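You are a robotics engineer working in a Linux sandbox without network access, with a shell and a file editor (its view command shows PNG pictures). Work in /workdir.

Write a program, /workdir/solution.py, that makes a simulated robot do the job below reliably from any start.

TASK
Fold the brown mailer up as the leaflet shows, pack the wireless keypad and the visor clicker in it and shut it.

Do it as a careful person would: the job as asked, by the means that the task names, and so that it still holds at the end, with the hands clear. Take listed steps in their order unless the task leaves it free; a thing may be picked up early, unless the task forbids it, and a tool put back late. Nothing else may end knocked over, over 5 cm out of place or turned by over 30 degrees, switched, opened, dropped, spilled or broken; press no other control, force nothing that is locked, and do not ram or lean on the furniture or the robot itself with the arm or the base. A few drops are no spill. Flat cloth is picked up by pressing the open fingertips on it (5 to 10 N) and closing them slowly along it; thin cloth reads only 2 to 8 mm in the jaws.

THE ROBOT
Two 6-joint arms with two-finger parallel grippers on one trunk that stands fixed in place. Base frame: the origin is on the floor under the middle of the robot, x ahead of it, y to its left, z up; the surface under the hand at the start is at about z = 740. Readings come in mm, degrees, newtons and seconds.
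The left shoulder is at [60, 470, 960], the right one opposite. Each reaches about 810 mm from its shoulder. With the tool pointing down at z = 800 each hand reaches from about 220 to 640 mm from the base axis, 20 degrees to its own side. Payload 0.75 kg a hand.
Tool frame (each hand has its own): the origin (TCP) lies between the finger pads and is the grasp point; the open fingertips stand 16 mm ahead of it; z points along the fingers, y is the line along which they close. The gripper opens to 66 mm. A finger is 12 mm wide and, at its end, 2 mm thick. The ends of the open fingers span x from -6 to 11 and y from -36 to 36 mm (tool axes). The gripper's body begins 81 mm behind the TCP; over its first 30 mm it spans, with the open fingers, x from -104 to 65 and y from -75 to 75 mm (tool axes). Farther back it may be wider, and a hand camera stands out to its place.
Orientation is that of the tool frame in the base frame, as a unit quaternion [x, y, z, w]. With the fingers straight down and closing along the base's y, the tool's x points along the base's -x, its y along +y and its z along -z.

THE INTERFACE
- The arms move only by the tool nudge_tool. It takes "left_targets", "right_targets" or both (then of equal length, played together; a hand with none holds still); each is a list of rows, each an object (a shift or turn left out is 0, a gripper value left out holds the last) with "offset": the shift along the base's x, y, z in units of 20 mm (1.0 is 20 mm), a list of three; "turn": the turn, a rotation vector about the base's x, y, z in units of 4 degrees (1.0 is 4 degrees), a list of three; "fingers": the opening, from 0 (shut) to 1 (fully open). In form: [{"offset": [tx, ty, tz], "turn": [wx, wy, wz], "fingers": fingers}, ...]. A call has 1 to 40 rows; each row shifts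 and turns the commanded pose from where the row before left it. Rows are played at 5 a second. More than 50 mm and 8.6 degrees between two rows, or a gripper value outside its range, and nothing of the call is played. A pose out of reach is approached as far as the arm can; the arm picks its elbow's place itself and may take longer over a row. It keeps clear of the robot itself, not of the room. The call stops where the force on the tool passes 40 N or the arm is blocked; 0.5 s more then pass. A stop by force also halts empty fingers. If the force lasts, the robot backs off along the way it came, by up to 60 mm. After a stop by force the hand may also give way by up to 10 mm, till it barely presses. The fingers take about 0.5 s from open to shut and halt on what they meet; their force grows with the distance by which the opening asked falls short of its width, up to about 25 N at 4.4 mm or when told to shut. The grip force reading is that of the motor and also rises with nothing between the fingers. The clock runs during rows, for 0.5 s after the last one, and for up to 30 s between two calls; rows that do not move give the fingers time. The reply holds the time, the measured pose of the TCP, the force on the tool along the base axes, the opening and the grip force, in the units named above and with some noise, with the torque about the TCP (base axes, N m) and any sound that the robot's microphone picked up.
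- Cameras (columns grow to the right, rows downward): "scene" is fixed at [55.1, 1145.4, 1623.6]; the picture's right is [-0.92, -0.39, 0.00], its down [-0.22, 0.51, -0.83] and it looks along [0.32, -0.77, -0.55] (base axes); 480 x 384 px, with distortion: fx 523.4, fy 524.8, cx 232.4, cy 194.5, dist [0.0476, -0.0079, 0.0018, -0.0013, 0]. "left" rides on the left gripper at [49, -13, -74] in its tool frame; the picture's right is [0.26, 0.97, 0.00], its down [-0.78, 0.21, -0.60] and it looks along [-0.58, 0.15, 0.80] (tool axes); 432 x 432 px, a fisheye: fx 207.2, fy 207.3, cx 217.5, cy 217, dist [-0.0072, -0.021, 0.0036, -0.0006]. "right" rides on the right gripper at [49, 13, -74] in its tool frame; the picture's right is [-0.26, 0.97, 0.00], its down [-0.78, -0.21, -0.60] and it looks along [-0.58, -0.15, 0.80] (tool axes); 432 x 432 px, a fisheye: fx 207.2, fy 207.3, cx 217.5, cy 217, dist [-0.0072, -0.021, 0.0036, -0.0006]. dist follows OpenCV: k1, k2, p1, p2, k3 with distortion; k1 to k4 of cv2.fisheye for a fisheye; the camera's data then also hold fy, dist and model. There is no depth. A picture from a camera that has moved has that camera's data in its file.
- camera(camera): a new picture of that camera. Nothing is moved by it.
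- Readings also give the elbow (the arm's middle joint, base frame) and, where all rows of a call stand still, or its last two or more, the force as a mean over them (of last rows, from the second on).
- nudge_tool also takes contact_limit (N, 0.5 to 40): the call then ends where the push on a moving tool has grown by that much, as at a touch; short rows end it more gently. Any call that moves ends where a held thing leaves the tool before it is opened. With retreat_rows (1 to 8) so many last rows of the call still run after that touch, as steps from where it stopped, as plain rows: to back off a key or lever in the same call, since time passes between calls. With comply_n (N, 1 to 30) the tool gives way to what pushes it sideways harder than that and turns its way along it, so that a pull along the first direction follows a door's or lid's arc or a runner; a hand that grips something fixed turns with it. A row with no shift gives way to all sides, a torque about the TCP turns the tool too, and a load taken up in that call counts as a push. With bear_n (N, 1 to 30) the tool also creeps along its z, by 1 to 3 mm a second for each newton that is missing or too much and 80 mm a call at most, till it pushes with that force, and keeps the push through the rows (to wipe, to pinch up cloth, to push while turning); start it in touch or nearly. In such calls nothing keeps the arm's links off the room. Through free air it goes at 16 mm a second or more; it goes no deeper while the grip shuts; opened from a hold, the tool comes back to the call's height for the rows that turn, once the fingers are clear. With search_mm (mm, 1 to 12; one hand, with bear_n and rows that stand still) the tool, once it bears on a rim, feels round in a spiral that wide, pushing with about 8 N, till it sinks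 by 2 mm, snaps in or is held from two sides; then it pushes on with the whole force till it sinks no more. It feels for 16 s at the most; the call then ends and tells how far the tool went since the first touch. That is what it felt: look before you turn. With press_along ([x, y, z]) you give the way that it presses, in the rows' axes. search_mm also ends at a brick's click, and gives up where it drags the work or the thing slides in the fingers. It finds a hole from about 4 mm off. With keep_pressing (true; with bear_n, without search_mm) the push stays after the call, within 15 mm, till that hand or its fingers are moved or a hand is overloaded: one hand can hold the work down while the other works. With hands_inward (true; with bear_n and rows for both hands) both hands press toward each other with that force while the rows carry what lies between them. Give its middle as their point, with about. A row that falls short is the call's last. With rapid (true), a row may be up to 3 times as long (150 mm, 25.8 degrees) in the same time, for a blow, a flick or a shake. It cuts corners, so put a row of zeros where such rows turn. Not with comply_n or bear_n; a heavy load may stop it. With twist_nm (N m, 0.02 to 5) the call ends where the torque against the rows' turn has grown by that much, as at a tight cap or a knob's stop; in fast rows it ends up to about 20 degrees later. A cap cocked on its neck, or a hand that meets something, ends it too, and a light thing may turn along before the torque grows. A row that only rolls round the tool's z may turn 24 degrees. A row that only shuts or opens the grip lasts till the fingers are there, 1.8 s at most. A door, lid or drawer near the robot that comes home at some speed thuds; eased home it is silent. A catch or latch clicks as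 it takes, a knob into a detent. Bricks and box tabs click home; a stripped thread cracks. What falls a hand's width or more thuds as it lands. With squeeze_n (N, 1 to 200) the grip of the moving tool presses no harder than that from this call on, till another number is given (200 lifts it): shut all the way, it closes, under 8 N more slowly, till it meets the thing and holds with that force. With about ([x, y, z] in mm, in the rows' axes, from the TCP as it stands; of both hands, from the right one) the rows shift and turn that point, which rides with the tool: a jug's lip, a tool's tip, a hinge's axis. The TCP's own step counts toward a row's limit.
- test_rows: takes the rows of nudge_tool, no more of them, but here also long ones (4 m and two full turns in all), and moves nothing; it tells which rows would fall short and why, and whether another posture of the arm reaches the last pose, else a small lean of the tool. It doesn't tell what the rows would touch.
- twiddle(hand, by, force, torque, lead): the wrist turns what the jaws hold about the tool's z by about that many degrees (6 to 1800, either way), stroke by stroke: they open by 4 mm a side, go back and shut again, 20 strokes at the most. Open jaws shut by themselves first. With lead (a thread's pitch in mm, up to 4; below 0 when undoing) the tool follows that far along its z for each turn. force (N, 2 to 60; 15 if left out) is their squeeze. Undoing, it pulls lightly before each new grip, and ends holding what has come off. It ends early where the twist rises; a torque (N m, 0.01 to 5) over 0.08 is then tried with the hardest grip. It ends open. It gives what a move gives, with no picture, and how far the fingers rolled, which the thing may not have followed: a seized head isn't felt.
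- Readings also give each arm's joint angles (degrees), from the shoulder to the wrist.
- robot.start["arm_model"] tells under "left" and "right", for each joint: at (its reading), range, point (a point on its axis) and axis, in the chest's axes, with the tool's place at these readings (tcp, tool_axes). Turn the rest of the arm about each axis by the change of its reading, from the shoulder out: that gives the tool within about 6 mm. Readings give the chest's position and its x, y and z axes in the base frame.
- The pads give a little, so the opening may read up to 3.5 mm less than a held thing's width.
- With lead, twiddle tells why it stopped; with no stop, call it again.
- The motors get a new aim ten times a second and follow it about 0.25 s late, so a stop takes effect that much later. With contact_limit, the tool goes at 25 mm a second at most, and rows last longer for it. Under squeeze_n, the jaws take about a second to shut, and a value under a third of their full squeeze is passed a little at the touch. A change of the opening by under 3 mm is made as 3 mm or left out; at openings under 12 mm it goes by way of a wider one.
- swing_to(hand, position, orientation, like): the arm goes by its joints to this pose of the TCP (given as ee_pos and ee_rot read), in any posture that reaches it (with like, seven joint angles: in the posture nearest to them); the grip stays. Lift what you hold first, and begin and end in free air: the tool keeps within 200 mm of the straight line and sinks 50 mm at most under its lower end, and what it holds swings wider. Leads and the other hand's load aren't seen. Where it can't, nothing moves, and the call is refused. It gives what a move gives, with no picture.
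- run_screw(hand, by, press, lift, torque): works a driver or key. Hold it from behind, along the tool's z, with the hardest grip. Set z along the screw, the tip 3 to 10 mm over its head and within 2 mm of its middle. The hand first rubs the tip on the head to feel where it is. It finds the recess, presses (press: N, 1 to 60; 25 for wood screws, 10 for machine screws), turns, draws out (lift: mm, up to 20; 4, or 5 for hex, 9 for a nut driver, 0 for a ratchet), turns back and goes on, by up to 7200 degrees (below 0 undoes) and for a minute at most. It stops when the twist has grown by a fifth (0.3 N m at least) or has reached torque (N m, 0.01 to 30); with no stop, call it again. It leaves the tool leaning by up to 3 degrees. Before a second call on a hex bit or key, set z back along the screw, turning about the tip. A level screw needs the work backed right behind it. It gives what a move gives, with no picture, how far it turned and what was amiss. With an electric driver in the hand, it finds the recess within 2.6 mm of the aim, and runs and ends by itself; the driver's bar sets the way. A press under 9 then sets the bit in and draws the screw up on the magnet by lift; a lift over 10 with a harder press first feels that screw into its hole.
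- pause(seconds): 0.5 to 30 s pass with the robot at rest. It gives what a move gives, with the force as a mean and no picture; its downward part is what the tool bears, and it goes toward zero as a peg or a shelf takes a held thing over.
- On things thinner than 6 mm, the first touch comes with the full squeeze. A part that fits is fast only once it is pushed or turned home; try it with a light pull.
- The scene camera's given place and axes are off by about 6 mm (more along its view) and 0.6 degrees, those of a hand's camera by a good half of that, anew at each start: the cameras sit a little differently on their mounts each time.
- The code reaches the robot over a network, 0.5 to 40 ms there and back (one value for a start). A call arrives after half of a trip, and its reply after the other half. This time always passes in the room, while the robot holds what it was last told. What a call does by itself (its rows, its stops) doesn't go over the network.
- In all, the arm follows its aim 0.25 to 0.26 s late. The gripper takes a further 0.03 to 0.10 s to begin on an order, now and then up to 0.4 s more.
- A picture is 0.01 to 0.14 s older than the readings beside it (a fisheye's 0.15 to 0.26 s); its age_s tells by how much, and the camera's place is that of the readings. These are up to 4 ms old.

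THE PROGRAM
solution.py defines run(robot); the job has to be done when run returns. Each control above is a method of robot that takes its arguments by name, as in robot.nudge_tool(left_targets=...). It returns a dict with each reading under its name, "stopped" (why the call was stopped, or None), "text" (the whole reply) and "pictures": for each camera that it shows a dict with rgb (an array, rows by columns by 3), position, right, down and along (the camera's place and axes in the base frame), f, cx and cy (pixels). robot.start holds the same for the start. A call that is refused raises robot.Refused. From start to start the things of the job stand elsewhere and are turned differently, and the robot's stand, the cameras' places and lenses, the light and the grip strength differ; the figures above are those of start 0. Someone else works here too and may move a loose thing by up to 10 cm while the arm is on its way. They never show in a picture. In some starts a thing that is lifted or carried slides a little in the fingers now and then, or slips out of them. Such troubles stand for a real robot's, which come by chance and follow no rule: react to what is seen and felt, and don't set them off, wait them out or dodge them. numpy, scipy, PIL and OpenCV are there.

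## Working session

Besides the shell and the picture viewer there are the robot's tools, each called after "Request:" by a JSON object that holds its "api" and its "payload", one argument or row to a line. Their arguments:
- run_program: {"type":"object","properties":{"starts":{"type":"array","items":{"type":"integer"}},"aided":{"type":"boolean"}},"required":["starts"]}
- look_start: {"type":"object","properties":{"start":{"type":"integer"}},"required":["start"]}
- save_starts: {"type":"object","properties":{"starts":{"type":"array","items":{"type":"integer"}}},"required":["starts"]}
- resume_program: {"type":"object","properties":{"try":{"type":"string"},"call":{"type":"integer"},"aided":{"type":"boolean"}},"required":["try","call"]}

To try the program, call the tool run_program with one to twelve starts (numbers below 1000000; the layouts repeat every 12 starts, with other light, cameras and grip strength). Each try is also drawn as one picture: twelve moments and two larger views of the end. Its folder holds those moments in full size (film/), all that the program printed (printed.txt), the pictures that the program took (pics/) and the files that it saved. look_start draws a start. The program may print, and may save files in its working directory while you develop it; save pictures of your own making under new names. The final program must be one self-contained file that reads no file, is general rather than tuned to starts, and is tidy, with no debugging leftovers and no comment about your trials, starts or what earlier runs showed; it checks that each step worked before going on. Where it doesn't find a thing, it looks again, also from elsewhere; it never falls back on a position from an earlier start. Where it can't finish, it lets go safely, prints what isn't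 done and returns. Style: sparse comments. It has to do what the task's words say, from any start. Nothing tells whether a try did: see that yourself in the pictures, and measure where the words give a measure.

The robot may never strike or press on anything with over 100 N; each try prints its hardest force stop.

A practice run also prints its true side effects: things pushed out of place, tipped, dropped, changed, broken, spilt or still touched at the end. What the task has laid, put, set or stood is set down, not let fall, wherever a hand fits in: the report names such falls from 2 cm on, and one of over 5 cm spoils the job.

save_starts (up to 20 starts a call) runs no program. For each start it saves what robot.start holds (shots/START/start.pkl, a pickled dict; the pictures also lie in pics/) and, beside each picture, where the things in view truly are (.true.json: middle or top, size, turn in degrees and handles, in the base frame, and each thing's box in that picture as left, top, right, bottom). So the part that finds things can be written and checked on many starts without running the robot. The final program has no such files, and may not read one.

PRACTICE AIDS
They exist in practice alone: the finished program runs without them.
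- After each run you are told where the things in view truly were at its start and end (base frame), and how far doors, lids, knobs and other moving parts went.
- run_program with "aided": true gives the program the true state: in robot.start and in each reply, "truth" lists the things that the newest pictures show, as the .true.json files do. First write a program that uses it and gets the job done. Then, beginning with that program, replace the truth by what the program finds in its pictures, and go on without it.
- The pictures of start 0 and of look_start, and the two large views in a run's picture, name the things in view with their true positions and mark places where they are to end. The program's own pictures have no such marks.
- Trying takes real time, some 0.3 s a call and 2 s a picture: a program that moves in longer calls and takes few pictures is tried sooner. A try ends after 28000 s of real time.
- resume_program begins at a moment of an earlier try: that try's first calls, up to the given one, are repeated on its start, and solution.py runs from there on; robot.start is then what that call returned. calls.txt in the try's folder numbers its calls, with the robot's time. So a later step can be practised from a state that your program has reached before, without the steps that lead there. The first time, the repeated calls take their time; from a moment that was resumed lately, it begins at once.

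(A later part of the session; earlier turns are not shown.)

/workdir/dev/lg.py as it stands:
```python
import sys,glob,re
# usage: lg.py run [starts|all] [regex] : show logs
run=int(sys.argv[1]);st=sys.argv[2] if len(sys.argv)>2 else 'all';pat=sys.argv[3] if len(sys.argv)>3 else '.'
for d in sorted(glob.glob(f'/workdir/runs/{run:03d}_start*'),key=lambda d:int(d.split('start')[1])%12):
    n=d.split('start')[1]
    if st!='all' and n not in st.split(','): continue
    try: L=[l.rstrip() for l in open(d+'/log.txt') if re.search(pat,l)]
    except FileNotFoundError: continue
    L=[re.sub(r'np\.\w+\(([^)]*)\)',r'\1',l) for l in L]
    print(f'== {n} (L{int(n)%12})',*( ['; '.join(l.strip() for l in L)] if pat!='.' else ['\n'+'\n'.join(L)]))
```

```bash
cd /workdir; cat src/l_fold.py
```

```text
# ------------------------------------------------------ folding the walls

CREEP = 8  # seconds for which a crease is held so that it keeps more of its bend


class Builder(Mover):
    """Steps two to five of the leaflet."""

    def __init__(self, hands):
        super().__init__(hands)
        self.bending, self.done, self.strokes = (), set(), Counter()
        self.clicks = {}  # how many had been heard before each side wall was rolled

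    def wait(self, seconds):
        self.hands.wait(seconds)

    def stays(self, name, good, least):
        """Whether a crease keeps enough of its bend; less will do once it has had three strokes."""
        return self.angle(name) >= (good if self.strokes[self.named(name)] < 3 else least)

    def begin(self, hand, *creases):
        """Notes which creases a hand is about to bend, and brings the mailer back if it has drifted."""
        self.employ(hand)
        self.bending = [self.named(name) for name in creases]
        for _ in range(2):
            if self.astray(self.spot) and self.angle("lid") < 13:
                self.park(*HANDS)
                try:
                    self.move_to(self.spot)
                except Trouble as trouble:
                    print("The mailer stays where it is:", trouble)
                    break
        self.employ(hand)

    def move_to(self, target):
        """Slides the mailer, by a finished side wall if it has one."""
        H = self.hands
        if not self.locked:
            self.slide([between(self.M, target, t) for t in np.linspace(0, 1, 17)])
            return self.see()

        def grip(tilt, slant):
            return tip_at(np.array([85.0, -12, 44]), rot(1, tilt) @ rot(0, slant) @ lean(0, 180, -90))

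        hand = min(self.locked, key=lambda h: SIDE[h] * self.M[1, 3])
        self.employ(hand)
        T = grip(*self.choose(hand, stances((0,), (12, 20, 28)), lambda *s: [(grip(*s), {})], 40.0))
        self.reach(hand, shifted(T, 30 * UP), 15 * UP, 40.0)
        self.go(hand, [T])
        if 6 < H.grip(hand, 0.0) < 16:
            H.joint_path(hand, [target @ inv(self.M) @ self.placed(T)])
            self.M = target
            self.go(hand, [shifted(T, 2 * UP), T])
            H.settle(hand, 1.5, 2)
        H.grip(hand, 40.0)
        self.go(hand, [shifted(T, 55 * UP)])
        self.see()

    def lift(self, stroke, creases, high, tries=4):
        """Hooks a flap up till it stays off the table. Returns whether it does."""
        for _ in range(tries):
            self.hook(*stroke)
            self.see(*creases)
            if high():
                return True
            if self.astray(self.spot, 14, 4.5):
                raise Trouble("the mailer has slipped")
        return False

    def back_wall(self):
        H, hand, creases = self.hands, "right", ("back", "right back ear")
        self.begin(hand, *creases)
        if not self.stays("back", 70, 60):
            self.hold(55, -30, 43, 89, 38)
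            self.see()
            if self.angle("back") < 5.5 and not self.lift(BACK_HOOK, creases, lambda: self.angle("back") > 5.5):
                raise Trouble("the back wall does not lift")
            self.strokes["back"] += 1
            first = max(self.angle("back") - 20, 0)
            T, z = fork_pose(first, 66, 146, 44), 0.0
            self.reach(hand, shifted(T, 0 if first else 9 * UP), (25, 0, 0) if first else 40 * UP, 66.0)
            if not first:
                H.touch(hand)
                z = max(self.fingertip(hand, -UP)[2], -3) + 1.5
            self.go(hand, [shifted(T, (z + 1) * UP)] + [shifted(fork_pose(first, 66, x, 44), z * UP) for x in (140, 72)], 5)
            for low, high, opening in ((first + 10, 70, 66), (70, 112, 9), (112, 130, 30)):
                H[hand].opening, angles = opening, np.linspace(low, high, 7)
                self.go(hand, [fork_pose(a, opening) for a in angles], 8, [arc_point(0, (0, 1, 0), a + 90, a / 18) for a in angles])
            self.wait(CREEP)
            T = fork_pose(75, 30)
            self.go(hand, [fork_pose(a, 30) for a in (115, 100, 85)] + [T, shifted(T, (0, 12, 0)), shifted(T, (80, 15, 35))])
            self.angles["back"] = 73.0
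            self.see(*creases)
            self.let_go(self.holder)
        if not self.stays("back", 70, 60):
            raise Trouble("the back wall does not stay up")

    def front_wall(self):
        hand, crease, way, stance = "right", (60, -HALF_Y, 0), (0, -1, 0), (-11, -90)
        creases = "front", "left front ear", "right front ear"
        self.begin(hand, *creases)
        if self.angle("front") < 14:
            self.hold(-50, -8, 43, -9, 228)
            self.see()
            if not self.lift(FRONT_HOOK, ["front"], lambda: self.angle("front") > 14):
                raise Trouble("the front wall does not lift")
            self.let_go(self.holder)

        def opening(angle):
            return float(np.interp(angle, (100, 130), (66, 30)))

        def shove(angle):
            return shove_pose(crease, way, stance, angle, WALL, min(16, angle / 2.5), 14, opening(angle))

        if not self.stays("front", 88, 76):
            self.begin(hand, *creases)
            self.hold(-15, 33, 30, 37, 140)
            self.see("front")
            self.strokes["front"] += 1
            forth, back = np.linspace(max(self.angle("front"), 20), 160, 22), np.arange(160, 69, -10)
            self.reach(hand, shifted(shove(forth[0]), (0, -9, 0)), 30 * UP, 66.0)
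            self.go(hand, [shove(a) for a in forth], 8, [arc_point(0, way, a + 90, min(a / 20, 6)) for a in forth], [opening(a) for a in forth])
            self.wait(CREEP)
            self.go(hand, [shove(a) for a in back] + [hook_pose(crease, way, stance, 75, 85, pitch=15)], 8, None, [opening(a) for a in back] + [66])
            self.angles.update(zip(creases, (95.0, -40.0, -40.0)))
            self.park(*HANDS)
            self.see(*creases, "back")
        if not self.stays("front", 88, 76):
            raise Trouble("the front wall does not stay up")

    def ear(self, name):
        hand, now = self.worker, self.mirrored(self.angles)

        def push(angle, *change):
            return ear_pose({**now, name: angle}, name, change)

        def face(angle):
            return unfold(np.eye(4), {**now, name: angle})[name][:3, 2]

        def plan(*change):
            return [(shifted(push(first, *change), back - 7 * face(first)), {})] + [(push(a, *change), {name: a}) for a in (first, 50, 100, 142)]

        first = self.angle(name)
        back = np.array([18, 0, 28]) - 3 * face(first)
        change = self.choose(hand, stances((0, -8, -16, 8, -24), (0, -10, 10), (0, -20, 20, -45)), plan, 0.0, [name], 1.0)
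        self.reach(hand, shifted(push(first, *change), -7 * face(first)), back)
        angles = np.linspace(first, 142, 18)
        self.go(hand, [push(a, *change) for a in angles], 8, [face(a) * max(a, 0) / 45 for a in angles])
        self.wait(CREEP)
        self.go(hand, [push(a, *change) for a in np.linspace(142, 65, 8)] + [shifted(push(65, *change), (25, 0, 25))])
        self.angles[self.named(name)] = 84.0
        self.see(*EARS, name.split()[1])

    def ears(self, hand):
        self.park(*HANDS)
        self.begin(hand, *EARS, "back", "front")
        for name in EARS:
            if self.angle(name) < 78:
                self.hold_middle()
                self.ear(name)
            if self.angle(name) < 70:
                raise Trouble(f"the {self.named(name)} does not stay in")

    def hold_middle(self):
        if not self.hands[self.holder].holding:
            self.hold(*((-23, -9, 11, 53, 143) if self.locked else (-18, -15, 24, 0, 177)), 20)
            self.see()

    def hold_wall(self):
        self.bear(self.holder, tip_at(np.array([-76.0, 0, 66]), lean(45, 0, -90)), 12, (-10, 0, 15))

    @property
    def side(self):
        return [self.angle(name) for name in SIDE_CREASES]

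    def raise_side(self):
        """Lifts the side's flap and bends it up at its foot."""
        hand = self.worker
        if edge_height(self.side) < 14 and not self.lift(SIDE_HOOK, SIDE_CREASES, lambda: edge_height(self.side) > 14):
            raise Trouble(f"the {hand} side wall does not lift")
        first = np.interp(edge_height(self.side), [edge_height(row) for row in RAISE[:3]], (0, 1, 2))
        rows = [row_at(RAISE, u) for u in np.linspace(first + 0.2, 4, 16)]
        stance = self.choose(hand, stances((0, 10, -10), (90, -90)), lambda *s: [(curl_pose(*row, None, *s), side_angles(row)) for row in rows[::5]],
                             0.0, SIDE_CREASES, 1.0)
        T = curl_pose(*self.side, 30, None, *stance)
        self.reach(hand, shifted(T, (9, 0, -2)), (12, 0, 30))
        self.go(hand, [T] + [curl_pose(*row, None, *stance) for row in rows], 6)
        self.wait(4)
        poses = [curl_pose(*row_at(RAISE, u), None, *stance) for u in np.linspace(4, 1.7, 8)]
        self.go(hand, poses + [shifted(poses[-1], (25, 0, 0))])
        self.angles.update(self.mirrored(side_angles((48, 4, 15))))
        self.see(*SIDE_CREASES, closely=True)

    def curl_side(self):
        """Bends the narrow top of the side wall, which would else stay straight."""
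        H, hand = self.hands, self.worker
        stance = self.choose(hand, stances((0, 10, -10), (90, -90)), lambda *s: [(curl_pose(*row, 15, *s), side_angles(row)) for row in CURL],
                             0.0, SIDE_CREASES, 1.0)
        self.reach(hand, shifted(curl_pose(*self.side, 48, 15, *stance), -6 * inner_face(self.side)), (45, 0, 10))
        rows = [row_at(CURL, u) for u in np.linspace(np.clip((self.side[0] - 50) / 40, 0.1, 1), 4, 17)]
        self.go(hand, [curl_pose(*row, 15, *stance) for row in rows], 4, [inner_face(row) * (4 if i < 4 else 9) for i, row in enumerate(rows)])
        self.snap('curl')  # DEV
        self.wait(CREEP)
        T = self.planned(H[hand].target)
        self.go(hand, [shifted(T, (12, 0, 12)), shifted(T, (60, 0, 25))], 5)
        self.angles.update(self.mirrored(side_angles((50, 34, 12))))
        self.done.add(hand + " top")
        self.park(*HANDS)
        self.see(*SIDE_CREASES, "back", "front", closely=True)

    def hold_upright(self):
        """Holds the mailer by its far back ear, which also pulls the back wall upright."""
        H, hand, R, first = self.hands, self.holder, lean(58, 15, 0), self.angle("back")
        T = ear_press_pose(first, R)
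        self.reach(hand, shifted(T, 6 * UP), (-10, 0, 25))
        H.touch(hand)
        sunk = (at(self.planned(H[hand].T), TIP) - at(T, TIP))[2] * UP
        self.go(hand, [shifted(ear_press_pose(a, R), sunk) for a in np.linspace(first, 85.5, 8)], 4, [-f * UP for f in np.linspace(6, 9, 8)])
        self.angles.update(self.mirrored({"back": 85.5, "left back ear": 70.0}))
        for _ in range(4):
            self.see("back", "left back ear")
            if 83 < self.angle("back") < 90:
                break
            self.pull_ear(np.clip(86.5 - self.angle("back"), -4, 5))
        if self.angle("back") < 79:
            raise Trouble("the back wall does not come upright")

    def pull_ear(self, degrees):
        """Moves the hand on the ear on round the back wall's crease."""
        T = self.planned(self.hands[self.holder].target)
        self.go(self.holder, [shifted(T, np.cross((np.radians(degrees), 0, 0), at(T, TIP) - (0, HALF_Y, 0)))], 4, [-9 * UP])

    def roll_side(self):
        """Rolls the inner wall over the ears and brings it against the outer one."""
        hand, (rise, top, inner) = self.worker, self.side
        if top + inner < 85:
            first = min(np.interp(sum(self.side) + 15, ROLL[:, :3].sum(1), np.arange(len(ROLL))), 1.9)
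            steps = [roll_pose(*self.side, 14, 40)] + [roll_pose(*row_at(ROLL, u)) for u in np.linspace(first, 5, 18)[1:]]
            back = -28 * inner_face(self.side) + 15 * UP
        else:  # a wall that has sprung back is first pushed upright from outside
            steps = [(shove_pose((HALF_X, -8, 0), (1, 0, 0), (12, -90), a, WALL + 6, 12 + (90 - a) / 7, 12), 66.0) for a in np.linspace(rise - 9, 92, 8)]
            steps += [roll_pose(*row) for row in np.linspace((90, top, inner - 8, 12, -3), ROLL[-1], 7)]
            back = -50 * steps[0][0][:3, 2]
            if not self.locked:
                self.pull_ear(9)
        poses, openings = zip(*steps)
        self.reach(hand, shifted(poses[0], 0.3 * back), 0.7 * back, openings[0])
        self.go(hand, poses, 6, None, openings)
        self.angles.update(self.mirrored(side_angles((90, 72, 108))))
        if not self.locked and top + inner < 85:
            self.pull_ear(5)  # the near back ear must be well down for the wall to close over it
        self.wait(CREEP)
        self.snap('u5')  # DEV
        T, wide, openings = poses[-1], openings[-1], np.linspace(openings[-1], 11, 7)[1:]
        out = T[:3, 1] * np.sign(T[0, 1])
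        self.go(hand, [shifted(T, out * (wide - o) / 2) for o in openings], 3, [-4 * UP] * 6, openings)

    def seat_side(self, clicks):
        """Pinches the wall flat and strokes it downward till its tabs click into their slots."""
        H, hand = self.hands, self.worker
        for _ in range(3):
            width = H.grip(hand, 0.0)
            self.snap('close')  # DEV
            if not 11.5 < width < 25:
                break
            H.grip(hand, width + 7)
            T = self.planned(H[hand].T)
            self.go(hand, [shifted(T, (0, 0, max(18 - at(T, TIP)[2], -9)))], 3, [-3 * UP])
        T = self.planned(H[hand].T)
        for share, squeeze in ((0.4, 10), (0.7, 15), (0.7, 200)):
            if H.clicks == clicks and width < 25:
                H.grip(hand, 0.0, squeeze_n=squeeze)
                self.go(hand, [shifted(T, share * (7 - at(T, TIP)[2]) * UP)], 3, [(-2, 0, -min(squeeze, 17))])
                self.wait(1)
                self.snap(f'S{squeeze}')  # DEV
                H.press(hand, 0)
        H.grip(hand, min(width + 32, 66), squeeze_n=200)
        self.go(hand, [shifted(T, 70 * UP)])

    def pinch_side(self):
        """Takes a side wall that is rolled in already between the fingers."""
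        T = tip_at(np.array([HALF_X - 4, -8, 30]), rot(0, 12) @ lean(0, 180, -90))
        if not self.locked:
            self.pull_ear(5)
        self.reach(self.worker, shifted(T, (-8, 0, 45)), 15 * UP, 66.0)
        self.go(self.worker, [shifted(T, (-8, 0, 0))])
        self.go(self.worker, [T], 2, None, [20.0])

    def side_wall(self, hand):
        H = self.hands
        if self.locked and self.angles[hand + " outer"] < 33:
            self.ears(hand)  # holding the mailer by an ear turns that out, where it would jam the wall
        self.begin(hand, *SIDE_CREASES, "back")
        if hand not in self.locked:
            for tries in range(3):
                if self.side[0] < 33:
                    self.hold_middle()
                    self.raise_side()
            if self.side[0] < 33:
                raise Trouble(f"the {hand} side wall does not stay up")
            if hand + " top" not in self.done:
                if self.locked:
                    self.park(self.holder)
                self.hold_wall() if self.locked else self.hold_middle()
                self.curl_side()
            self.hold_wall() if self.locked else self.hold_upright()
            clicks = self.clicks.setdefault(hand, H.clicks)
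            self.roll_side() if sum(self.side) < 225 else self.pinch_side()
            self.seat_side(clicks)
            if H.clicks > clicks:
                self.angles.update(self.mirrored(side_angles((90, 82, 98))))
            self.see(*SIDE_CREASES, closely=H.clicks == clicks, unsure=H.clicks == clicks)
            if H.clicks == clicks or self.side[0] < 66:
                raise Trouble(f"the {hand} side wall does not lock")
            self.locked += (hand,)
        self.bear(hand, tip_at(np.array([76.0, 0, 67]), lean(45, 180, 90)), 15, (10, 0, 15))
        H.press(hand, 27)
        self.wait(1)
        self.angles.update(self.mirrored({**side_angles((90, 93, 87)), **dict.fromkeys(EARS, 90.0), "back": 88.5, "front": 88.5}))
        self.park(*HANDS)
        self.see()
```

```bash
cd /workdir; grep -n "MARK 5" runs/079_start118/log.txt; sed -n '/MARK 5/,$p' runs/079_start118/log.txt; python3 dev/lg.py 79 all 'Trying|Looking again|stays where' | head -30
```

```text
59:MARK 5 call 552 t 885 cpu 67
MARK 5 call 552 t 885 cpu 67
  hook z -0.7 in 0.3 up -13.6 3.6
[569] hooked: Rinner=12 Rtop=0 | r tip [146.   -4.6  80.6] aim [149.6  -0.   82.6] F [ 1.1  0.1 -5.1] w 65.9
[574] lift: Rbe=84 | saw Router=3 Rtop=2 Rinner=2 0.68  
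  hook z -0.5 in -3.3 up -18.0 3.6
[587] hooked: Rinner=29 Router=21 Rtop=11 | r tip [144.3  -5.   76.1] aim [146.7  -0.   80.6] F [ 0.2 -0.3 -6.1] w 65.9
[592] lift: Lfe=85 Rinner=13 Router=3 Rtop=1 | saw Router=6 Rtop=3 Rinner=3 0.71  
[613] raise_side: Rbe=85 Rinner=15 Router=48 Rtop=3 | saw Router=47 Rtop=6 Rinner=13 0.78  
[621] curl: Rinner=35 Router=82 Rtop=61 | r tip [80.6 -3.4 67.3] aim [83.5 -0.  63.1] F [-3.9 -1.   7. ] w 0.0
[636] curl_side: Rbe=83 Rinner=16 Router=50 Rtop=35 | saw Router=50 Rtop=34 Rinner=18 back=60 front=86 0.80  
[653] hold_upright: box=397,-36,-91 back=91 Lbe=79 Rbe=87 | saw back=91 Lbe=78 0.70  
[657] hold_upright: box=398,-36,-91 Lbe=77 | saw back=91 Lbe=76 0.69  
[661] hold_upright: box=399,-36,-92 back=86 Rbe=85 | saw back=87 Lbe=77 0.67  
[672] u5: box=400,-29,-92 back=79 Rbe=90 Rinner=89 Router=89 Rtop=58 | r tip [68.3 -7.  28.3] aim [72.2 -8.  25. ] F [ 4.1 -2.6  4.1] w 36.1
[676] close: box=398,-33,-91 back=80 Lbe=71 Rfe=90 Rinner=121 Router=90 | r tip [84.3 -7.8 26. ] aim [85.5 -8.  26.2] F [-6.   3.4 -0. ] w 8.5
[681] S10: back=81 Rinner=119 Rtop=61 | r tip [84.7 -7.1 19.7] aim [84.3 -7.8 18.4] F [ 1.2 -0.4 14.3] w 9.1
[687] S15: box=398,-32,-91 back=82 Rinner=118 | r tip [83.2 -6.2 17.9] aim [84.3 -7.8 12.7] F [ 4.4 -1.8 23.9] w 8.8
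[693] S200: box=398,-31,-91 | r tip [82.2 -6.7 17.6] aim [84.3 -7.8 12.7] F [ 6.8 -3.2 23.1] w 8.4
[704] side_wall: box=398,-31,-90 back=74 Lbe=68 Louter=1 Rbe=85 Rfe=89 Rinner=70 Router=52 Rtop=36 | saw Router=50 Rtop=39 Rinner=69 0.75  
Trying to roll the right side wall in: the right side wall does not lock
   ^ at 704 ['side_wall']
[707] failed:  | r tip [228.7 -46.  209.6] aim [229.1 -46.4 212. ] F [-2.4  6.9 -0.7] w 65.9
[713] recover:  | saw Router=50 Rtop=40 Rinner=67 back=74 0.67  
[721] recover:  | saw Router=51 Rtop=42 Rinner=63 back=74 0.80  
[735] hold_upright: box=398,-31,-91 back=88 | saw back=88 Lbe=73 0.66  
[745] u5: box=403,-28,-89 back=92 Lbe=75 Louter=0 Rbe=89 Rinner=116 Rwing=-3 Router=87 Rtop=-13 | r tip [62.4 -3.9 49.1] aim [72.2 -8.  25. ] F [ 9.3 -9.2 25. ] w 58.9
[749] close: Rinner=115 Rwing=-1 Router=74 Rtop=0 | r tip [75.6 -3.5 47.1] aim [85.5 -8.  26.2] F [-4.6 -0.7 16.4] w 58.9
[758] side_wall: Lbe=76 lid=-1 Rinner=70 Router=73 Rtop=4 | saw Router=49 Rtop=28 Rinner=48 0.74  
Trying to roll the right side wall in: the right side wall does not lock
   ^ at 758 ['side_wall']
[761] failed: Lbe=75 | r tip [227.  -53.4 209.2] aim [226.8 -54.8 212. ] F [-2.4  7.2 -0.4] w 65.9
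[767] recover: back=74 Lbe=76 Rbe=88 | saw Router=49 Rtop=22 Rinner=52 back=74 0.65 OFF Rinner=52/70 
[775] recover: Rbe=85 Router=51 | saw Router=49 Rtop=17 Rinner=59 back=73 0.79 OFF Rtop=17/4 
[789] hold_upright: back=88 | saw back=88 Lbe=76 0.65  
[801] u5: box=404,-22,-89 back=76 Lbe=71 Rbe=89 Rfe=90 Rinner=116 Router=90 Rtop=27 | r tip [68.2 -5.8 29.9] aim [72.2 -8.  25. ] F [ 3.1 -2.8  3.1] w 37.2
[805] close: box=402,-27,-88 back=78 Lbe=66 Rbe=90 Rinner=124 Rtop=46 | r tip [83.1 -5.7 30.4] aim [85.5 -8.  26.2] F [-6.1  3.3  1.2] w 13.9
  [807] ODD stopped in row 3 (right hand): the held thing left the tool; the commanded pose is now the measured one
[812] close: box=403,-27,-88 back=80 Rinner=122 Rtop=57 | r tip [86.4 -4.3 18.1] aim [83.8 -5.4 21.7] F [ 1.1 -0.2  7.2] w 8.5
[817] S10: back=81 Rinner=119 Rtop=60 | r tip [86.2 -4.  11. ] aim [86.4 -4.3 13.6] F [-0.2  0.2 14.8] w 9.1
[823] S15: box=404,-26,-88 Rtop=61 | r tip [85.2 -3.4 11. ] aim [86.4 -4.3 10.3] F [ 6.3 -3.4 20.4] w 8.8
[829] S200: box=404,-25,-88 back=82 Rinner=118 | r tip [84.2 -3.1 10.9] aim [86.4 -4.3 10.3] F [ 5.9 -4.4 21.7] w 8.5
[841] side_wall: TILT 39 box=377,-56,-96 back=66 Linner=-1 Ltop=-2 Rbe=89 Rfe=89 Rinner=73 Router=52 Rtop=32 | saw Router=90 Rtop=72 Rinner=108 0.22 OFF Rinner=108/73 Rtop=72/32 Router=90/52 back=88/66 FIT [-30.8  23.3] 7.0
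Trying to roll the right side wall in: the mailer is not to be seen
   ^ at 841 ['side_wall', 'see', 'see', 'see']
[844] failed: TILT 40 box=378,-56,-95 | r tip [226.  -42.1 210.5] aim [225.5 -42.1 212. ] F [-1.7  7.2 -0.6] w 65.9
[850] recover: TILT 63 box=393,-58,-93 back=63 | saw Router=90 Rtop=72 Rinner=108 back=88 0.15 OFF Rinner=108/73 Rtop=72/32 Router=90/52 back=88/63 FIT [-30.7   8.8] 4.0
Traceback (most recent call last):
  File "solution.py", line 2615, in play
    try: ok = W.attempt(*step)
              ~~~~~~~~~^^^^^^^
  File "solution.py", line 2478, in attempt
    self.recover()
    ~~~~~~~~~~~~^^
  File "solution.py", line 2463, in recover
    self.see(*creases, unsure=True, parked=False)
    ~~~~~~~~^^^^^^^^^^^^^^^^^^^^^^^^^^^^^^^^^^^^^
  File "solution.py", line 2583, in see
    assert R.truth['brown mailer'].get('tilt', 0) < 40, 'box tipped'
           ^^^^^^^^^^^^^^^^^^^^^^^^^^^^^^^^^^^^^^^^^^^
AssertionError: box tipped

CRASH AssertionError('box tipped') in ['attempt', 'recover', 'see']
FAILED step 6 roll the right side wall in at call 850 t 1369
== 108 (L0) 
== 109 (L1) Trying to pack the keypad: the right hand does not feel what it is to press
== 110 (L2) Trying to fold the right wing: the right wing does not stay bent; Trying to fold the right wing: the left hand finds no free way; Trying to fold the right wing: the left hand finds no free way; Trying to fold the right wing: the left hand finds no free way; Trying to fold the right wing: the left hand finds no free way; Trying to fold the right wing: the left hand finds no free way
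== 111 (L3) Trying to bring the mailer within reach: a hand is blocked
== 112 (L4) 
== 113 (L5) Trying to pack the keypad: the keypad has slipped out of the fingers
== 114 (L6) 
== 115 (L7) 
== 116 (L8) 
== 117 (L9) 
== 118 (L10) Trying to roll the right side wall in: the right side wall does not lock; Trying to roll the right side wall in: the right side wall does not lock; Trying to roll the right side wall in: the mailer is not to be seen
== 119 (L11) 
```

```bash
cd /workdir; cat src/h_touch.py; cat src/g_world.py
```

```text
# ------------------------------------------------------ touching the card
# Strokes are planned in the mailer's frame as if the right hand worked and the left one held.

def finger_tip(R, opening, way):
    """The pad's end of the finger that stands farthest along a way."""
    return TIP + (0, opening / 2 * np.sign(R[:, 1] @ way), 0)


def arc_point(crease, way, angle, r):
    return np.asarray(crease, float) + r * (cos(angle) * np.asarray(way, float) + sin(angle) * UP)


def row_at(table, u):
    return [np.interp(u, np.arange(len(table)), column) for column in table.T]


class Folder(World):
    """Reaching for the card, holding it and pushing it."""

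    worker, holder = "right", "left"

    def employ(self, hand):
        self.worker, self.holder = hand, OTHER[hand]

    @property
    def frame(self):
        return self.M @ np.diag([SIDE[self.worker], 1, 1, 1])

    def placed(self, T):
        return self.frame @ T @ np.diag([1, SIDE[self.worker], 1, 1])

    def planned(self, T):
        return inv(self.frame) @ T @ np.diag([1, SIDE[self.worker], 1, 1])

    def named(self, name):
        side, _, rest = name.partition(" ")
        return OTHER[side] + " " + rest if rest and self.worker == "left" else name

    def mirrored(self, angles):
        return {self.named(name): angle for name, angle in angles.items()}

    def angle(self, name):
        return self.angles.get(self.named(name), 0.0)

    def rate(self, hand, steps, opening=0.0, touch=(), room=None):
        """The least clearance along steps of (pose, crease angles); the fingers may meet the touched panels."""
        arm, room, worst, last = self.hands[hand], room or self.room(hand), FAR, None
        touch = [self.named(name) for name in touch]
        path = [arm.solve(self.placed(T), 3) for T, _ in steps]
        for q, (_, angles) in zip(path, steps):
            if q is None or last is not None and np.abs(q - last).max() > 170:
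                return -np.inf
            parts, frames, last = arm_parts(arm, q, opening), self.frames(**self.mirrored(angles)), q
            worst = min(worst, room(parts), gap_to(parts[:2], card_points(frames, touch)) + 3,
                        gap_to(parts[2:7], card_points(frames)) - 3, q[4], 1.5 * (163 - q[2]), 3 * (q[2] - 17))
        return worst

    def choose(self, hand, options, plan, opening=0.0, touch=(), enough=3.0):
        """The first option whose plan leaves enough room, or else the roomiest."""
        room, best, most = self.room(hand), None, -7.0
        for option in options:
            gap = self.rate(hand, plan(*option), opening, touch, room)
            if gap > most:
                best, most = option, gap
            if gap >= enough:
                break
        if best is None:
            raise Trouble(f"the {hand} hand has no room")
        if best != options[0] or most < enough: print('  choose', hand, best, round(most, 1))  # DEV
        return best

    def reach(self, hand, T, back, opening=0.0):
        """Brings a hand exactly to a pose, from a little way back."""
        H = self.hands
        if H[hand].opening != opening:
            if H.grip(hand, opening) > opening + 1.7 and not opening:
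                raise Trouble(f"the {hand} hand has caught something")
        self.travel(hand, H.joint_path(hand, [self.placed(shifted(T, back))])[0])
        H.move(hand, self.placed(T), 8)
        H.settle(hand)

    def go(self, hand, poses, step=8.0, forces=None, openings=None, brace=0.0):
        """Moves through poses, with a force exerted and an opening at each. The other hand may brace against it."""
        H, path, extras = self.hands, [], [np.r_[self.hands[hand].push, self.hands[hand].opening]]
        for i, T in enumerate(poses):
            line = H.line(hand, self.placed(T), step, path[-1] if path else None)
            path += line
            extra = np.r_[self.frame[:3, :3] @ (np.zeros(3) if forces is None else forces[i]),
                          H[hand].opening if openings is None else openings[i]]
            extras += list(np.linspace(extras[-1], extra, len(line) + 1)[1:])
        extras = np.array(extras[1:])
        paths, pushes, mate = {hand: H.joint_path(hand, path)}, {hand: extras[:, :3]}, H[OTHER[hand]]
        if brace:
            paths[mate.hand], pushes[mate.hand] = [mate.goal] * len(path), mate.push * UP - brace * extras[:, :3] * (1, 1, 0)
        H.run(paths, 1, pushes, openings={hand: extras[:, 3]})

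    def trace(self, hand, poses, openings=None, most=16.0):
        """Moves through poses one by one, pushing as hard as it takes to keep up with them."""
        arm = self.hands[hand]
        force = self.frame[:3, :3].T @ arm.push
        for i, T in enumerate(poses):
            for _ in range(3):
                arm.goal, arm.way = arm.q, np.zeros(6)
                self.go(hand, [T], 20, [force], openings and [openings[i]])
                miss = at(arm.target, TIP) - at(arm.T, TIP)
                force = force + 0.6 * self.frame[:3, :3].T @ arm.stiffness() @ miss
                force *= min(1, most / (norm(force) + 1e-9))
                if norm(miss) < 3.5:
                    break
            if norm(miss) > 14:
                raise Trouble(f"the {hand} hand is held back")
            if _ == 2: print('   trace', i, self.frame[:3, :3].T @ miss, force)  # DEV

    def bear(self, hand, T, newtons, back=(0, 0, 30)):
        """Sets the shut fingers on something and presses down."""
        self.reach(hand, shifted(T, 5 * UP), back)
        if not self.hands.touch(hand):
            raise Trouble(f"the {hand} hand does not feel what it is to press")
        self.hands.press(hand, newtons, True)

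    def hold(self, x, y, tilt, toward, roll, newtons=19, shifts=((0, 0),), later=()):
        """Holds the mailer down by its floor, clear of where its flaps are now and will be later."""
        def plan(shift, *stance):
            return [(tip_against(np.array([x + shift[0], y + shift[1], CARD]), -UP, lean(*stance)), angles) for angles in ({}, *later)]

        options = stances(shifts, (tilt, tilt + 5, tilt - 5), (toward, toward - 10, toward + 10), (roll, roll - 15, roll + 15))
        self.bear(self.holder, plan(*self.choose(self.holder, options, plan, 0.0, ["floor"]))[0][0], newtons)

    def let_go(self, hand):
        self.hands.press(hand, 0)
        self.hands.move(hand, shifted(self.hands[hand].target, 25 * UP), 8)

    def park(self, *hands):
        for hand in sorted(hands, key=lambda h: self.hands[h].push.any()):
            if self.hands[hand].push.any():
                self.let_go(hand)
            self.look_from(hand, self.lookout(hand))

    def look_from(self, hand, q):
        arm = self.hands[hand]
        if np.abs(arm.goal - q).max() > 4 or arm.lost:
            self.travel(hand, q, still=1)
        if arm.opening < 66 and not arm.load:
            self.hands.grip(hand, 66.0)

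    def fingertip(self, hand, way):
        T = self.planned(self.hands[hand].T)
        return at(T, finger_tip(T[:3, :3], self.hands[hand].opening, way))

    def hook(self, crease, way, length, top, stance, preload, curl):
        """Lifts a flap off the table by the friction of a pad on its edge, and lets it go again."""
        H, hand, way = self.hands, self.worker, np.asarray(way, float)
        self.reach(hand, hook_pose(crease, way, stance, 0, length + 4, 7), 35 * UP, 66.0)
        down = 0.45 * preload * UP * H.touch(hand, most=14)
        z = max(self.fingertip(hand, way)[2], -4)
        toward = (self.fingertip(self.holder, way) - self.fingertip(hand, way)) * (1, 1, 0)
        skew = toward / abs(toward @ way) + way  # a push straight at the holding hand does not turn the mailer
        self.go(hand, [hook_pose(crease, way, stance, 0, r, z) for r in (length + 1, length - 2)], 2,
                [-down - 3 * way, -down + (preload + 1) * (skew - way)], brace=0.4)
        r = np.clip((self.fingertip(hand, way) - crease) @ way, length - 6, length + 2)
        angles = np.r_[np.degrees(np.array([0, 1.5, 3]) / length), np.linspace(350 / length, top, 9)]
        loads = np.interp(angles, (25, 60), (preload, 0.45 * preload))
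        self.go(hand, [hook_pose(crease, way, stance, a, r - curl * min(a / 26, 1) ** 2, z) for a in angles], 6,
                [arc_point(0, way, a, -f) + f * cos(a) * skew + arc_point(0, way, a + 90, a / 18) for a, f in zip(angles, loads)], brace=0.5)
        p = self.fingertip(hand, way) - crease; print(f'  hook z {z:.1f} in {r - length:.1f} up {np.hypot(p @ way, p[2] - z) - length:.1f}', down[2])  # DEV
        if curl: self.snap('hooked', ('scene',))  # DEV
        T = hook_pose(crease, way, stance, 30, length + 26, z, 10)
        self.go(hand, [hook_pose(crease, way, stance, top, length + 7, z), T, shifted(T, 45 * UP)], brace=1.0)


FINGERS = surface([(Solid(*FINGER.slices, step=2.0), T) for _, T in hand_parts(np.eye(4), 0)[:2]])


def behind(angles, name, xy, R):
    """The pose in which the shut fingers, their tip at a place of the blank, meet a panel's outer face."""
    F = unfold(np.eye(4), angles)[name]
    T = tip_at(at(F, (*xy, 0)), R)
    P = at(inv(F) @ T, FINGERS)
    return shifted(T, -F[:3, 2] * P[depth_in(PANELS[name][3], P[:, :2]) > 0, 2].max(initial=0))


def behind_edge(angle, length, pitch, depth):
    """The angle and radius of a fingertip whose face, at a pitch, bears on a flap's edge."""
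    slant = min(angle + pitch, 90)
    r, lag = length - 3 - depth * sin(slant), depth * cos(slant) + CARD / 2
    return angle - heading((r, lag)), np.hypot(r, lag)


def shove_pose(crease, way, stance, angle, length, pitch=14.0, depth=14.0, opening=66.0):
    """The open hand with its outer finger behind a flap's edge."""
    return hook_pose(crease, way, stance, *behind_edge(angle, length, pitch, depth), CARD / 2, pitch, opening)


def hook_pose(crease, way, stance, angle, r, z=0.0, pitch=None, opening=66.0):
    """The open hand with its outer fingertip on an arc round a crease. A stance is a lean along the crease and a roll."""
    sideways, roll = stance
    pitch = 9 + 0.35 * min(angle, 32) if pitch is None else pitch
    R = turn(np.cross(UP, way) * pitch) @ turn(np.multiply(way, sideways)) @ lean(0, heading(np.negative(way)), roll)
    return tip_at(arc_point(crease, way, angle, r) + z * UP, R, finger_tip(R, opening, way))


# The back wall's angle: the fork's slope against it, its slant toward the lid and how far its roll trails.
FORK = np.array([(0, 30, 0, 0), (10, 30, 0, 9), (20, 27, 0, 6), (40, 20, 8, 5), (60, 10, 14, 5), (70, 3, 18, 2),
                 (85, -6, 21, 0), (105, -8, 22, 3), (112, -8, 23, 7), (132, -13, 28, 33)], float)


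def fork_pose(angle, opening=66.0, x=74.0, r=45.0):
    """The right hand, coming from the side, with one finger under the back wall."""
    slope, slant, trail = [np.interp(angle, FORK[:, 0], column) for column in FORK.T[1:]]
    along, face, across = [arc_point(0, (0, 1, 0), angle + a, 1) for a in (0, 90, 90 - trail)]
    R = aim(-cos(slope) * (sin(slant) * along + (cos(slant), 0, 0)) - sin(slope) * face, across)
    return tip_at(r * along - CARD / 2 * face + (x, HALF_Y, CARD / 2), R, finger_tip(R, opening, -face))


# An ear's angle, and the tilt, heading and roll of the finger that pushes it.
EARS = {"right back ear": np.array([(0, 52, 175, 40), (145, 46, 158, 40)], float),
        "right front ear": np.array([(-45, 28, 198, 66), (30, 50, 177, 66)], float)}


def ear_pose(angles, name, change):
    stance = [np.interp(angles[name], EARS[name][:, 0], column) for column in EARS[name].T[1:]]
    return behind(angles, name, (123, 76.5 if "back" in name else -76.5), lean(*np.add(stance, change)))


def wing_pose(angles, change):
    return behind(angles, "right wing", (118, 166), lean(*np.add((70, 206 - 0.3 * angles["right wing"], 82), change)))


SIDE_CREASES = ("right outer", "right top", "right inner")

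# The side wall's three creases, the tool's tilt, and the room left behind the outer wall.
RAISE = np.array([(0, 2, 10, 30), (15, 6, 25, 30), (45, 6, 25, 33), (70, 6, 25, 36), (90, 6, 25, 40)], float)
CURL = np.array([(50, 4, 24, 48), (90, 6, 30, 45), (91, 14, 40, 42), (90, 45, 45, 38), (75, 70, 45, 34)], float)
ROLL = np.array([(50, 42, 18, 14, 40), (68, 55, 30, 14, 22), (88, 75, 32, 12, 1), (90, 86, 36, 6, -3),
                 (90, 88, 48, 0, -3), (90, 90, 56, -5, 1)], float)


def side_angles(row):
    return dict(zip(SIDE_CREASES, row))


def edge_height(row):
    return np.dot((60.8, 7, 58.7), sin(np.cumsum(row[:3])))


def inner_face(row):
    return arc_point(0, (1, 0, 0), sum(row[:3]) + 90, 1)


def curl_pose(rise, top, inner, tilt, r=None, slant=0.0, roll=90.0, y=0.0):
    """The shut hand with its leading finger on the inner wall: on its face at a radius, or else behind its edge."""
    F, R = unfold(np.eye(4), side_angles((rise, top, inner)))["right inner"], rot(1, tilt) @ rot(0, slant) @ lean(0, 180, roll)
    out = R[:, 1] * np.sign(R[0, 1])
    if r:
        lead = at(F, (156.3 + r, y, 0))
    else:
        lead = arc_point(at(F, (156.3, y, CARD / 2)), (1, 0, 0), *behind_edge(rise + top + inner, 58.7, tilt - 21, 13))
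    lead += out * 2 * (out @ F[:3, 2] < 0)
    lead[2] = max(lead[2], 5)
    return tip_at(lead, R)


def roll_pose(rise, top, inner, tilt, slack, r=48.0, slant=12.0, y=-8.0):
    """The pose and opening with one finger on the inner wall and the other behind the outer one."""
    T, F = curl_pose(rise, top, inner, tilt, r, slant, -90, y), unfold(np.eye(4), side_angles([rise]))["right outer"]
    out = T[:3, 1] * np.sign(T[0, 1])
    opening = np.clip((F[:3, 3] - at(T, TIP)) @ F[:3, 2] / min(out @ F[:3, 2], -0.01) + slack, 0, 64)
    return shifted(T, out * opening / 2), opening


def ear_press_pose(back, R, r=40.0):
    """The shut fingers lying across the sloping edge of the far back ear."""
    edge = at(unfold(np.eye(4), {"back": back, "left back ear": 88})["left back ear"], (-85 - r, 132 - 0.625 * r, CARD / 2))
    return tip_at(edge + 5.5 * UP, R, TIP - (0, 0, 12))


# ---------------------------------------------------- moving in free air

PLATE_X, PLATE_Z = 188.0, 850.0
PARK = np.array([25, 5, 95, 0, 75, 25.0])
LOOKOUTS = np.array([(235, -40, 225), (85, -88, 245)], float)  # the right hand's, in the mailer's frame


class World:
    """What is known of the table top, and ways through it."""

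    def __init__(self, hands):
        self.hands = hands
        self.M, self.angles = None, {}
        self.obstacles = {}
        self.last_seen = {}
        self.contents = {}  # the packed items' poses in the mailer's frame
        self.spot = None  # where the mailer belongs, once it has been brought there

    def frames(self, **more):
        return unfold(self.M, {**self.angles, **more})

    def room(self, hand, other=None):
        """A function that gives the clearance of a posture from the furniture and the other arm."""
        arm, mate = self.hands[hand], self.hands[OTHER[hand]]
        fixed = list(self.obstacles.values()) + (arm_parts(mate, mate.goal) if other is None else other)
        fixed += [(BLOCKS[name], self.M @ place) for name, place in self.contents.items()]
        points = surface(fixed)

        def clearance(parts):
            P = surface(parts)
            plate = np.maximum(P[:, 0] - PLATE_X, P[:, 2] - PLATE_Z).min()
            return min(plate, surface(parts[2:])[:, 2].min() - TABLE, gap_to(parts, points), gap_to(fixed, P))

        return clearance

    def lookout(self, hand, k=0):
        """A posture from which a hand's camera sees the whole mailer."""
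        arm, room, card = self.hands[hand], self.room(hand), card_points(self.frames())
        for shift in ((0, 0, 0), (0, -30, 10), (35, 0, 10), (30, -40, 30), (-40, -40, 30)) * (self.spot is not None):
            eye, middle = at(self.M, np.array([LOOKOUTS[k] + shift, (70, -33, 0)]) * (SIDE[hand], 1, 1))
            q = arm.solve(pose(eye, aim(middle - eye, (0, 1, 0))), 4)
            if q is not None and min(room(arm_parts(arm, q, 66)), gap_to(arm_parts(arm, q, 66), card)) > 22:
                return q
        return PARK

    def clearance(self, hand):
        """A function that gives the clearance of a posture from everything."""
        arm, room, card = self.hands[hand], self.room(hand), card_points(self.frames())

        def clearance(q):
            parts = arm_parts(arm, q)
            return min(room(parts), gap_to(parts, card), surface(parts[:2])[:, 2].min() - TABLE)

        return clearance

    def way_out(self, hand, q, margin=14.0):
        """Postures that lead from one in a tight place to one with room, by the roomiest of some straight ways."""
        arm, clearance = self.hands[hand], self.clearance(hand)
        T, best, most = arm.pose_at(q), [q], min(clearance(q), 0) - 3
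        for up, back, x, y in product((1, 0), (0, 1), (0, -0.35, 0.35), (0, -0.5, -1.1, 0.4)) if clearance(q) < margin else ():
            way, path, gaps = up * UP - back * T[:3, 2] + self.M[:3, :2] @ (x, y), [q], []
            for far in range(8, 130, 8) if way.any() else ():
                path.append(arm.solve(shifted(T, far * unit(way))))
                gaps.append(-np.inf if path[-1] is None else clearance(path[-1]))
                worth = min(np.add(gaps, 3.0 * 0.5 ** np.arange(len(gaps)))) - far / 60
                if worth < most or path[-1] is None:
                    break
                if gaps[-1] > margin + 3:
                    best, most = path, worth
                    break
        return best

    def route(self, hand, start, q, margin):
        """Postures that lead to one through free air, or None. Two trees of them grow till they meet."""
        arm, clearance = self.hands[hand], self.clearance(hand)

        def apart(a, b):
            return np.abs((b - a) * (9, 9, 7, 3, 4, 2)).sum()

        def free(a, b):
            n = int(apart(a, b) / 14) + 1
            for t in sorted(np.arange(1, n + 1) / n, key=lambda t: (t * 8) % 1):
                p = a + t * (b - a)
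                if clearance(p) < min([margin] + [gap - 2 + 0.15 * apart(p, end) for end, gap in ends]):
                    return False
            return True

        def near(q):
            T = arm.pose_at(q)
            way = rng.uniform(0, 90) * UP - rng.uniform(0, 70) * T[:3, 2] + rng.normal(0, min(tries * 1.5, 45), 3)
            return arm.solve(shifted(T, way * rng.choice((0.4, 1))))

        rng, ends = np.random.default_rng(0), [(end, clearance(end)) for end in (start, q)]
        if free(start, q):
            return [q]
        forth, back = [[start]], [[q]]
        for tries in range(160):
            mine, theirs = (forth, back) if tries % 2 == 0 else (back, forth)
            branch = mine[rng.integers(len(mine))]
            via = near(branch[-1])
            if via is not None and tries > 12 and rng.random() < 0.4:
                via += rng.random() * (PARK - via) * (1, 1, 1, 1, 1, 0)
            if via is not None and free(branch[-1], via):
                mine.append(branch + [via])
                link = next((other for other in theirs[:1] + theirs[:0:-1][:5] if free(via, other[-1])), None)
                if link:
                    return (mine[-1] + link[::-1] if mine is forth else link + mine[-1][::-1])[1:]
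        return None

    def travel(self, hand, q, margin=14.0, still=0):
        H, arm = self.hands, self.hands[hand]
        arm.lag += 0.25 * (LAG - arm.lag)
        out, into = [arm.goal], [q]
        route = self.route(hand, arm.goal, q, margin) or self.route(hand, arm.goal, q, 7.0)
        if not route:
            out, into = self.way_out(hand, arm.goal), self.way_out(hand, q)[::-1]
            route = self.route(hand, out[-1], into[0], 10.0) or self.route(hand, out[-1], into[0], 1.0)
        if not route:
            raise Trouble(f"the {hand} hand finds no free way")
        legs = [H.arc(hand, b, a) + [b] for a, b in zip(out[-1:] + route, route)]  # a row at rest keeps a corner from being cut
        H.run({hand: out[1:] + sum(legs, []) + into[1:]}, still)
        if arm.lost:
            H.swing(hand, q)
```

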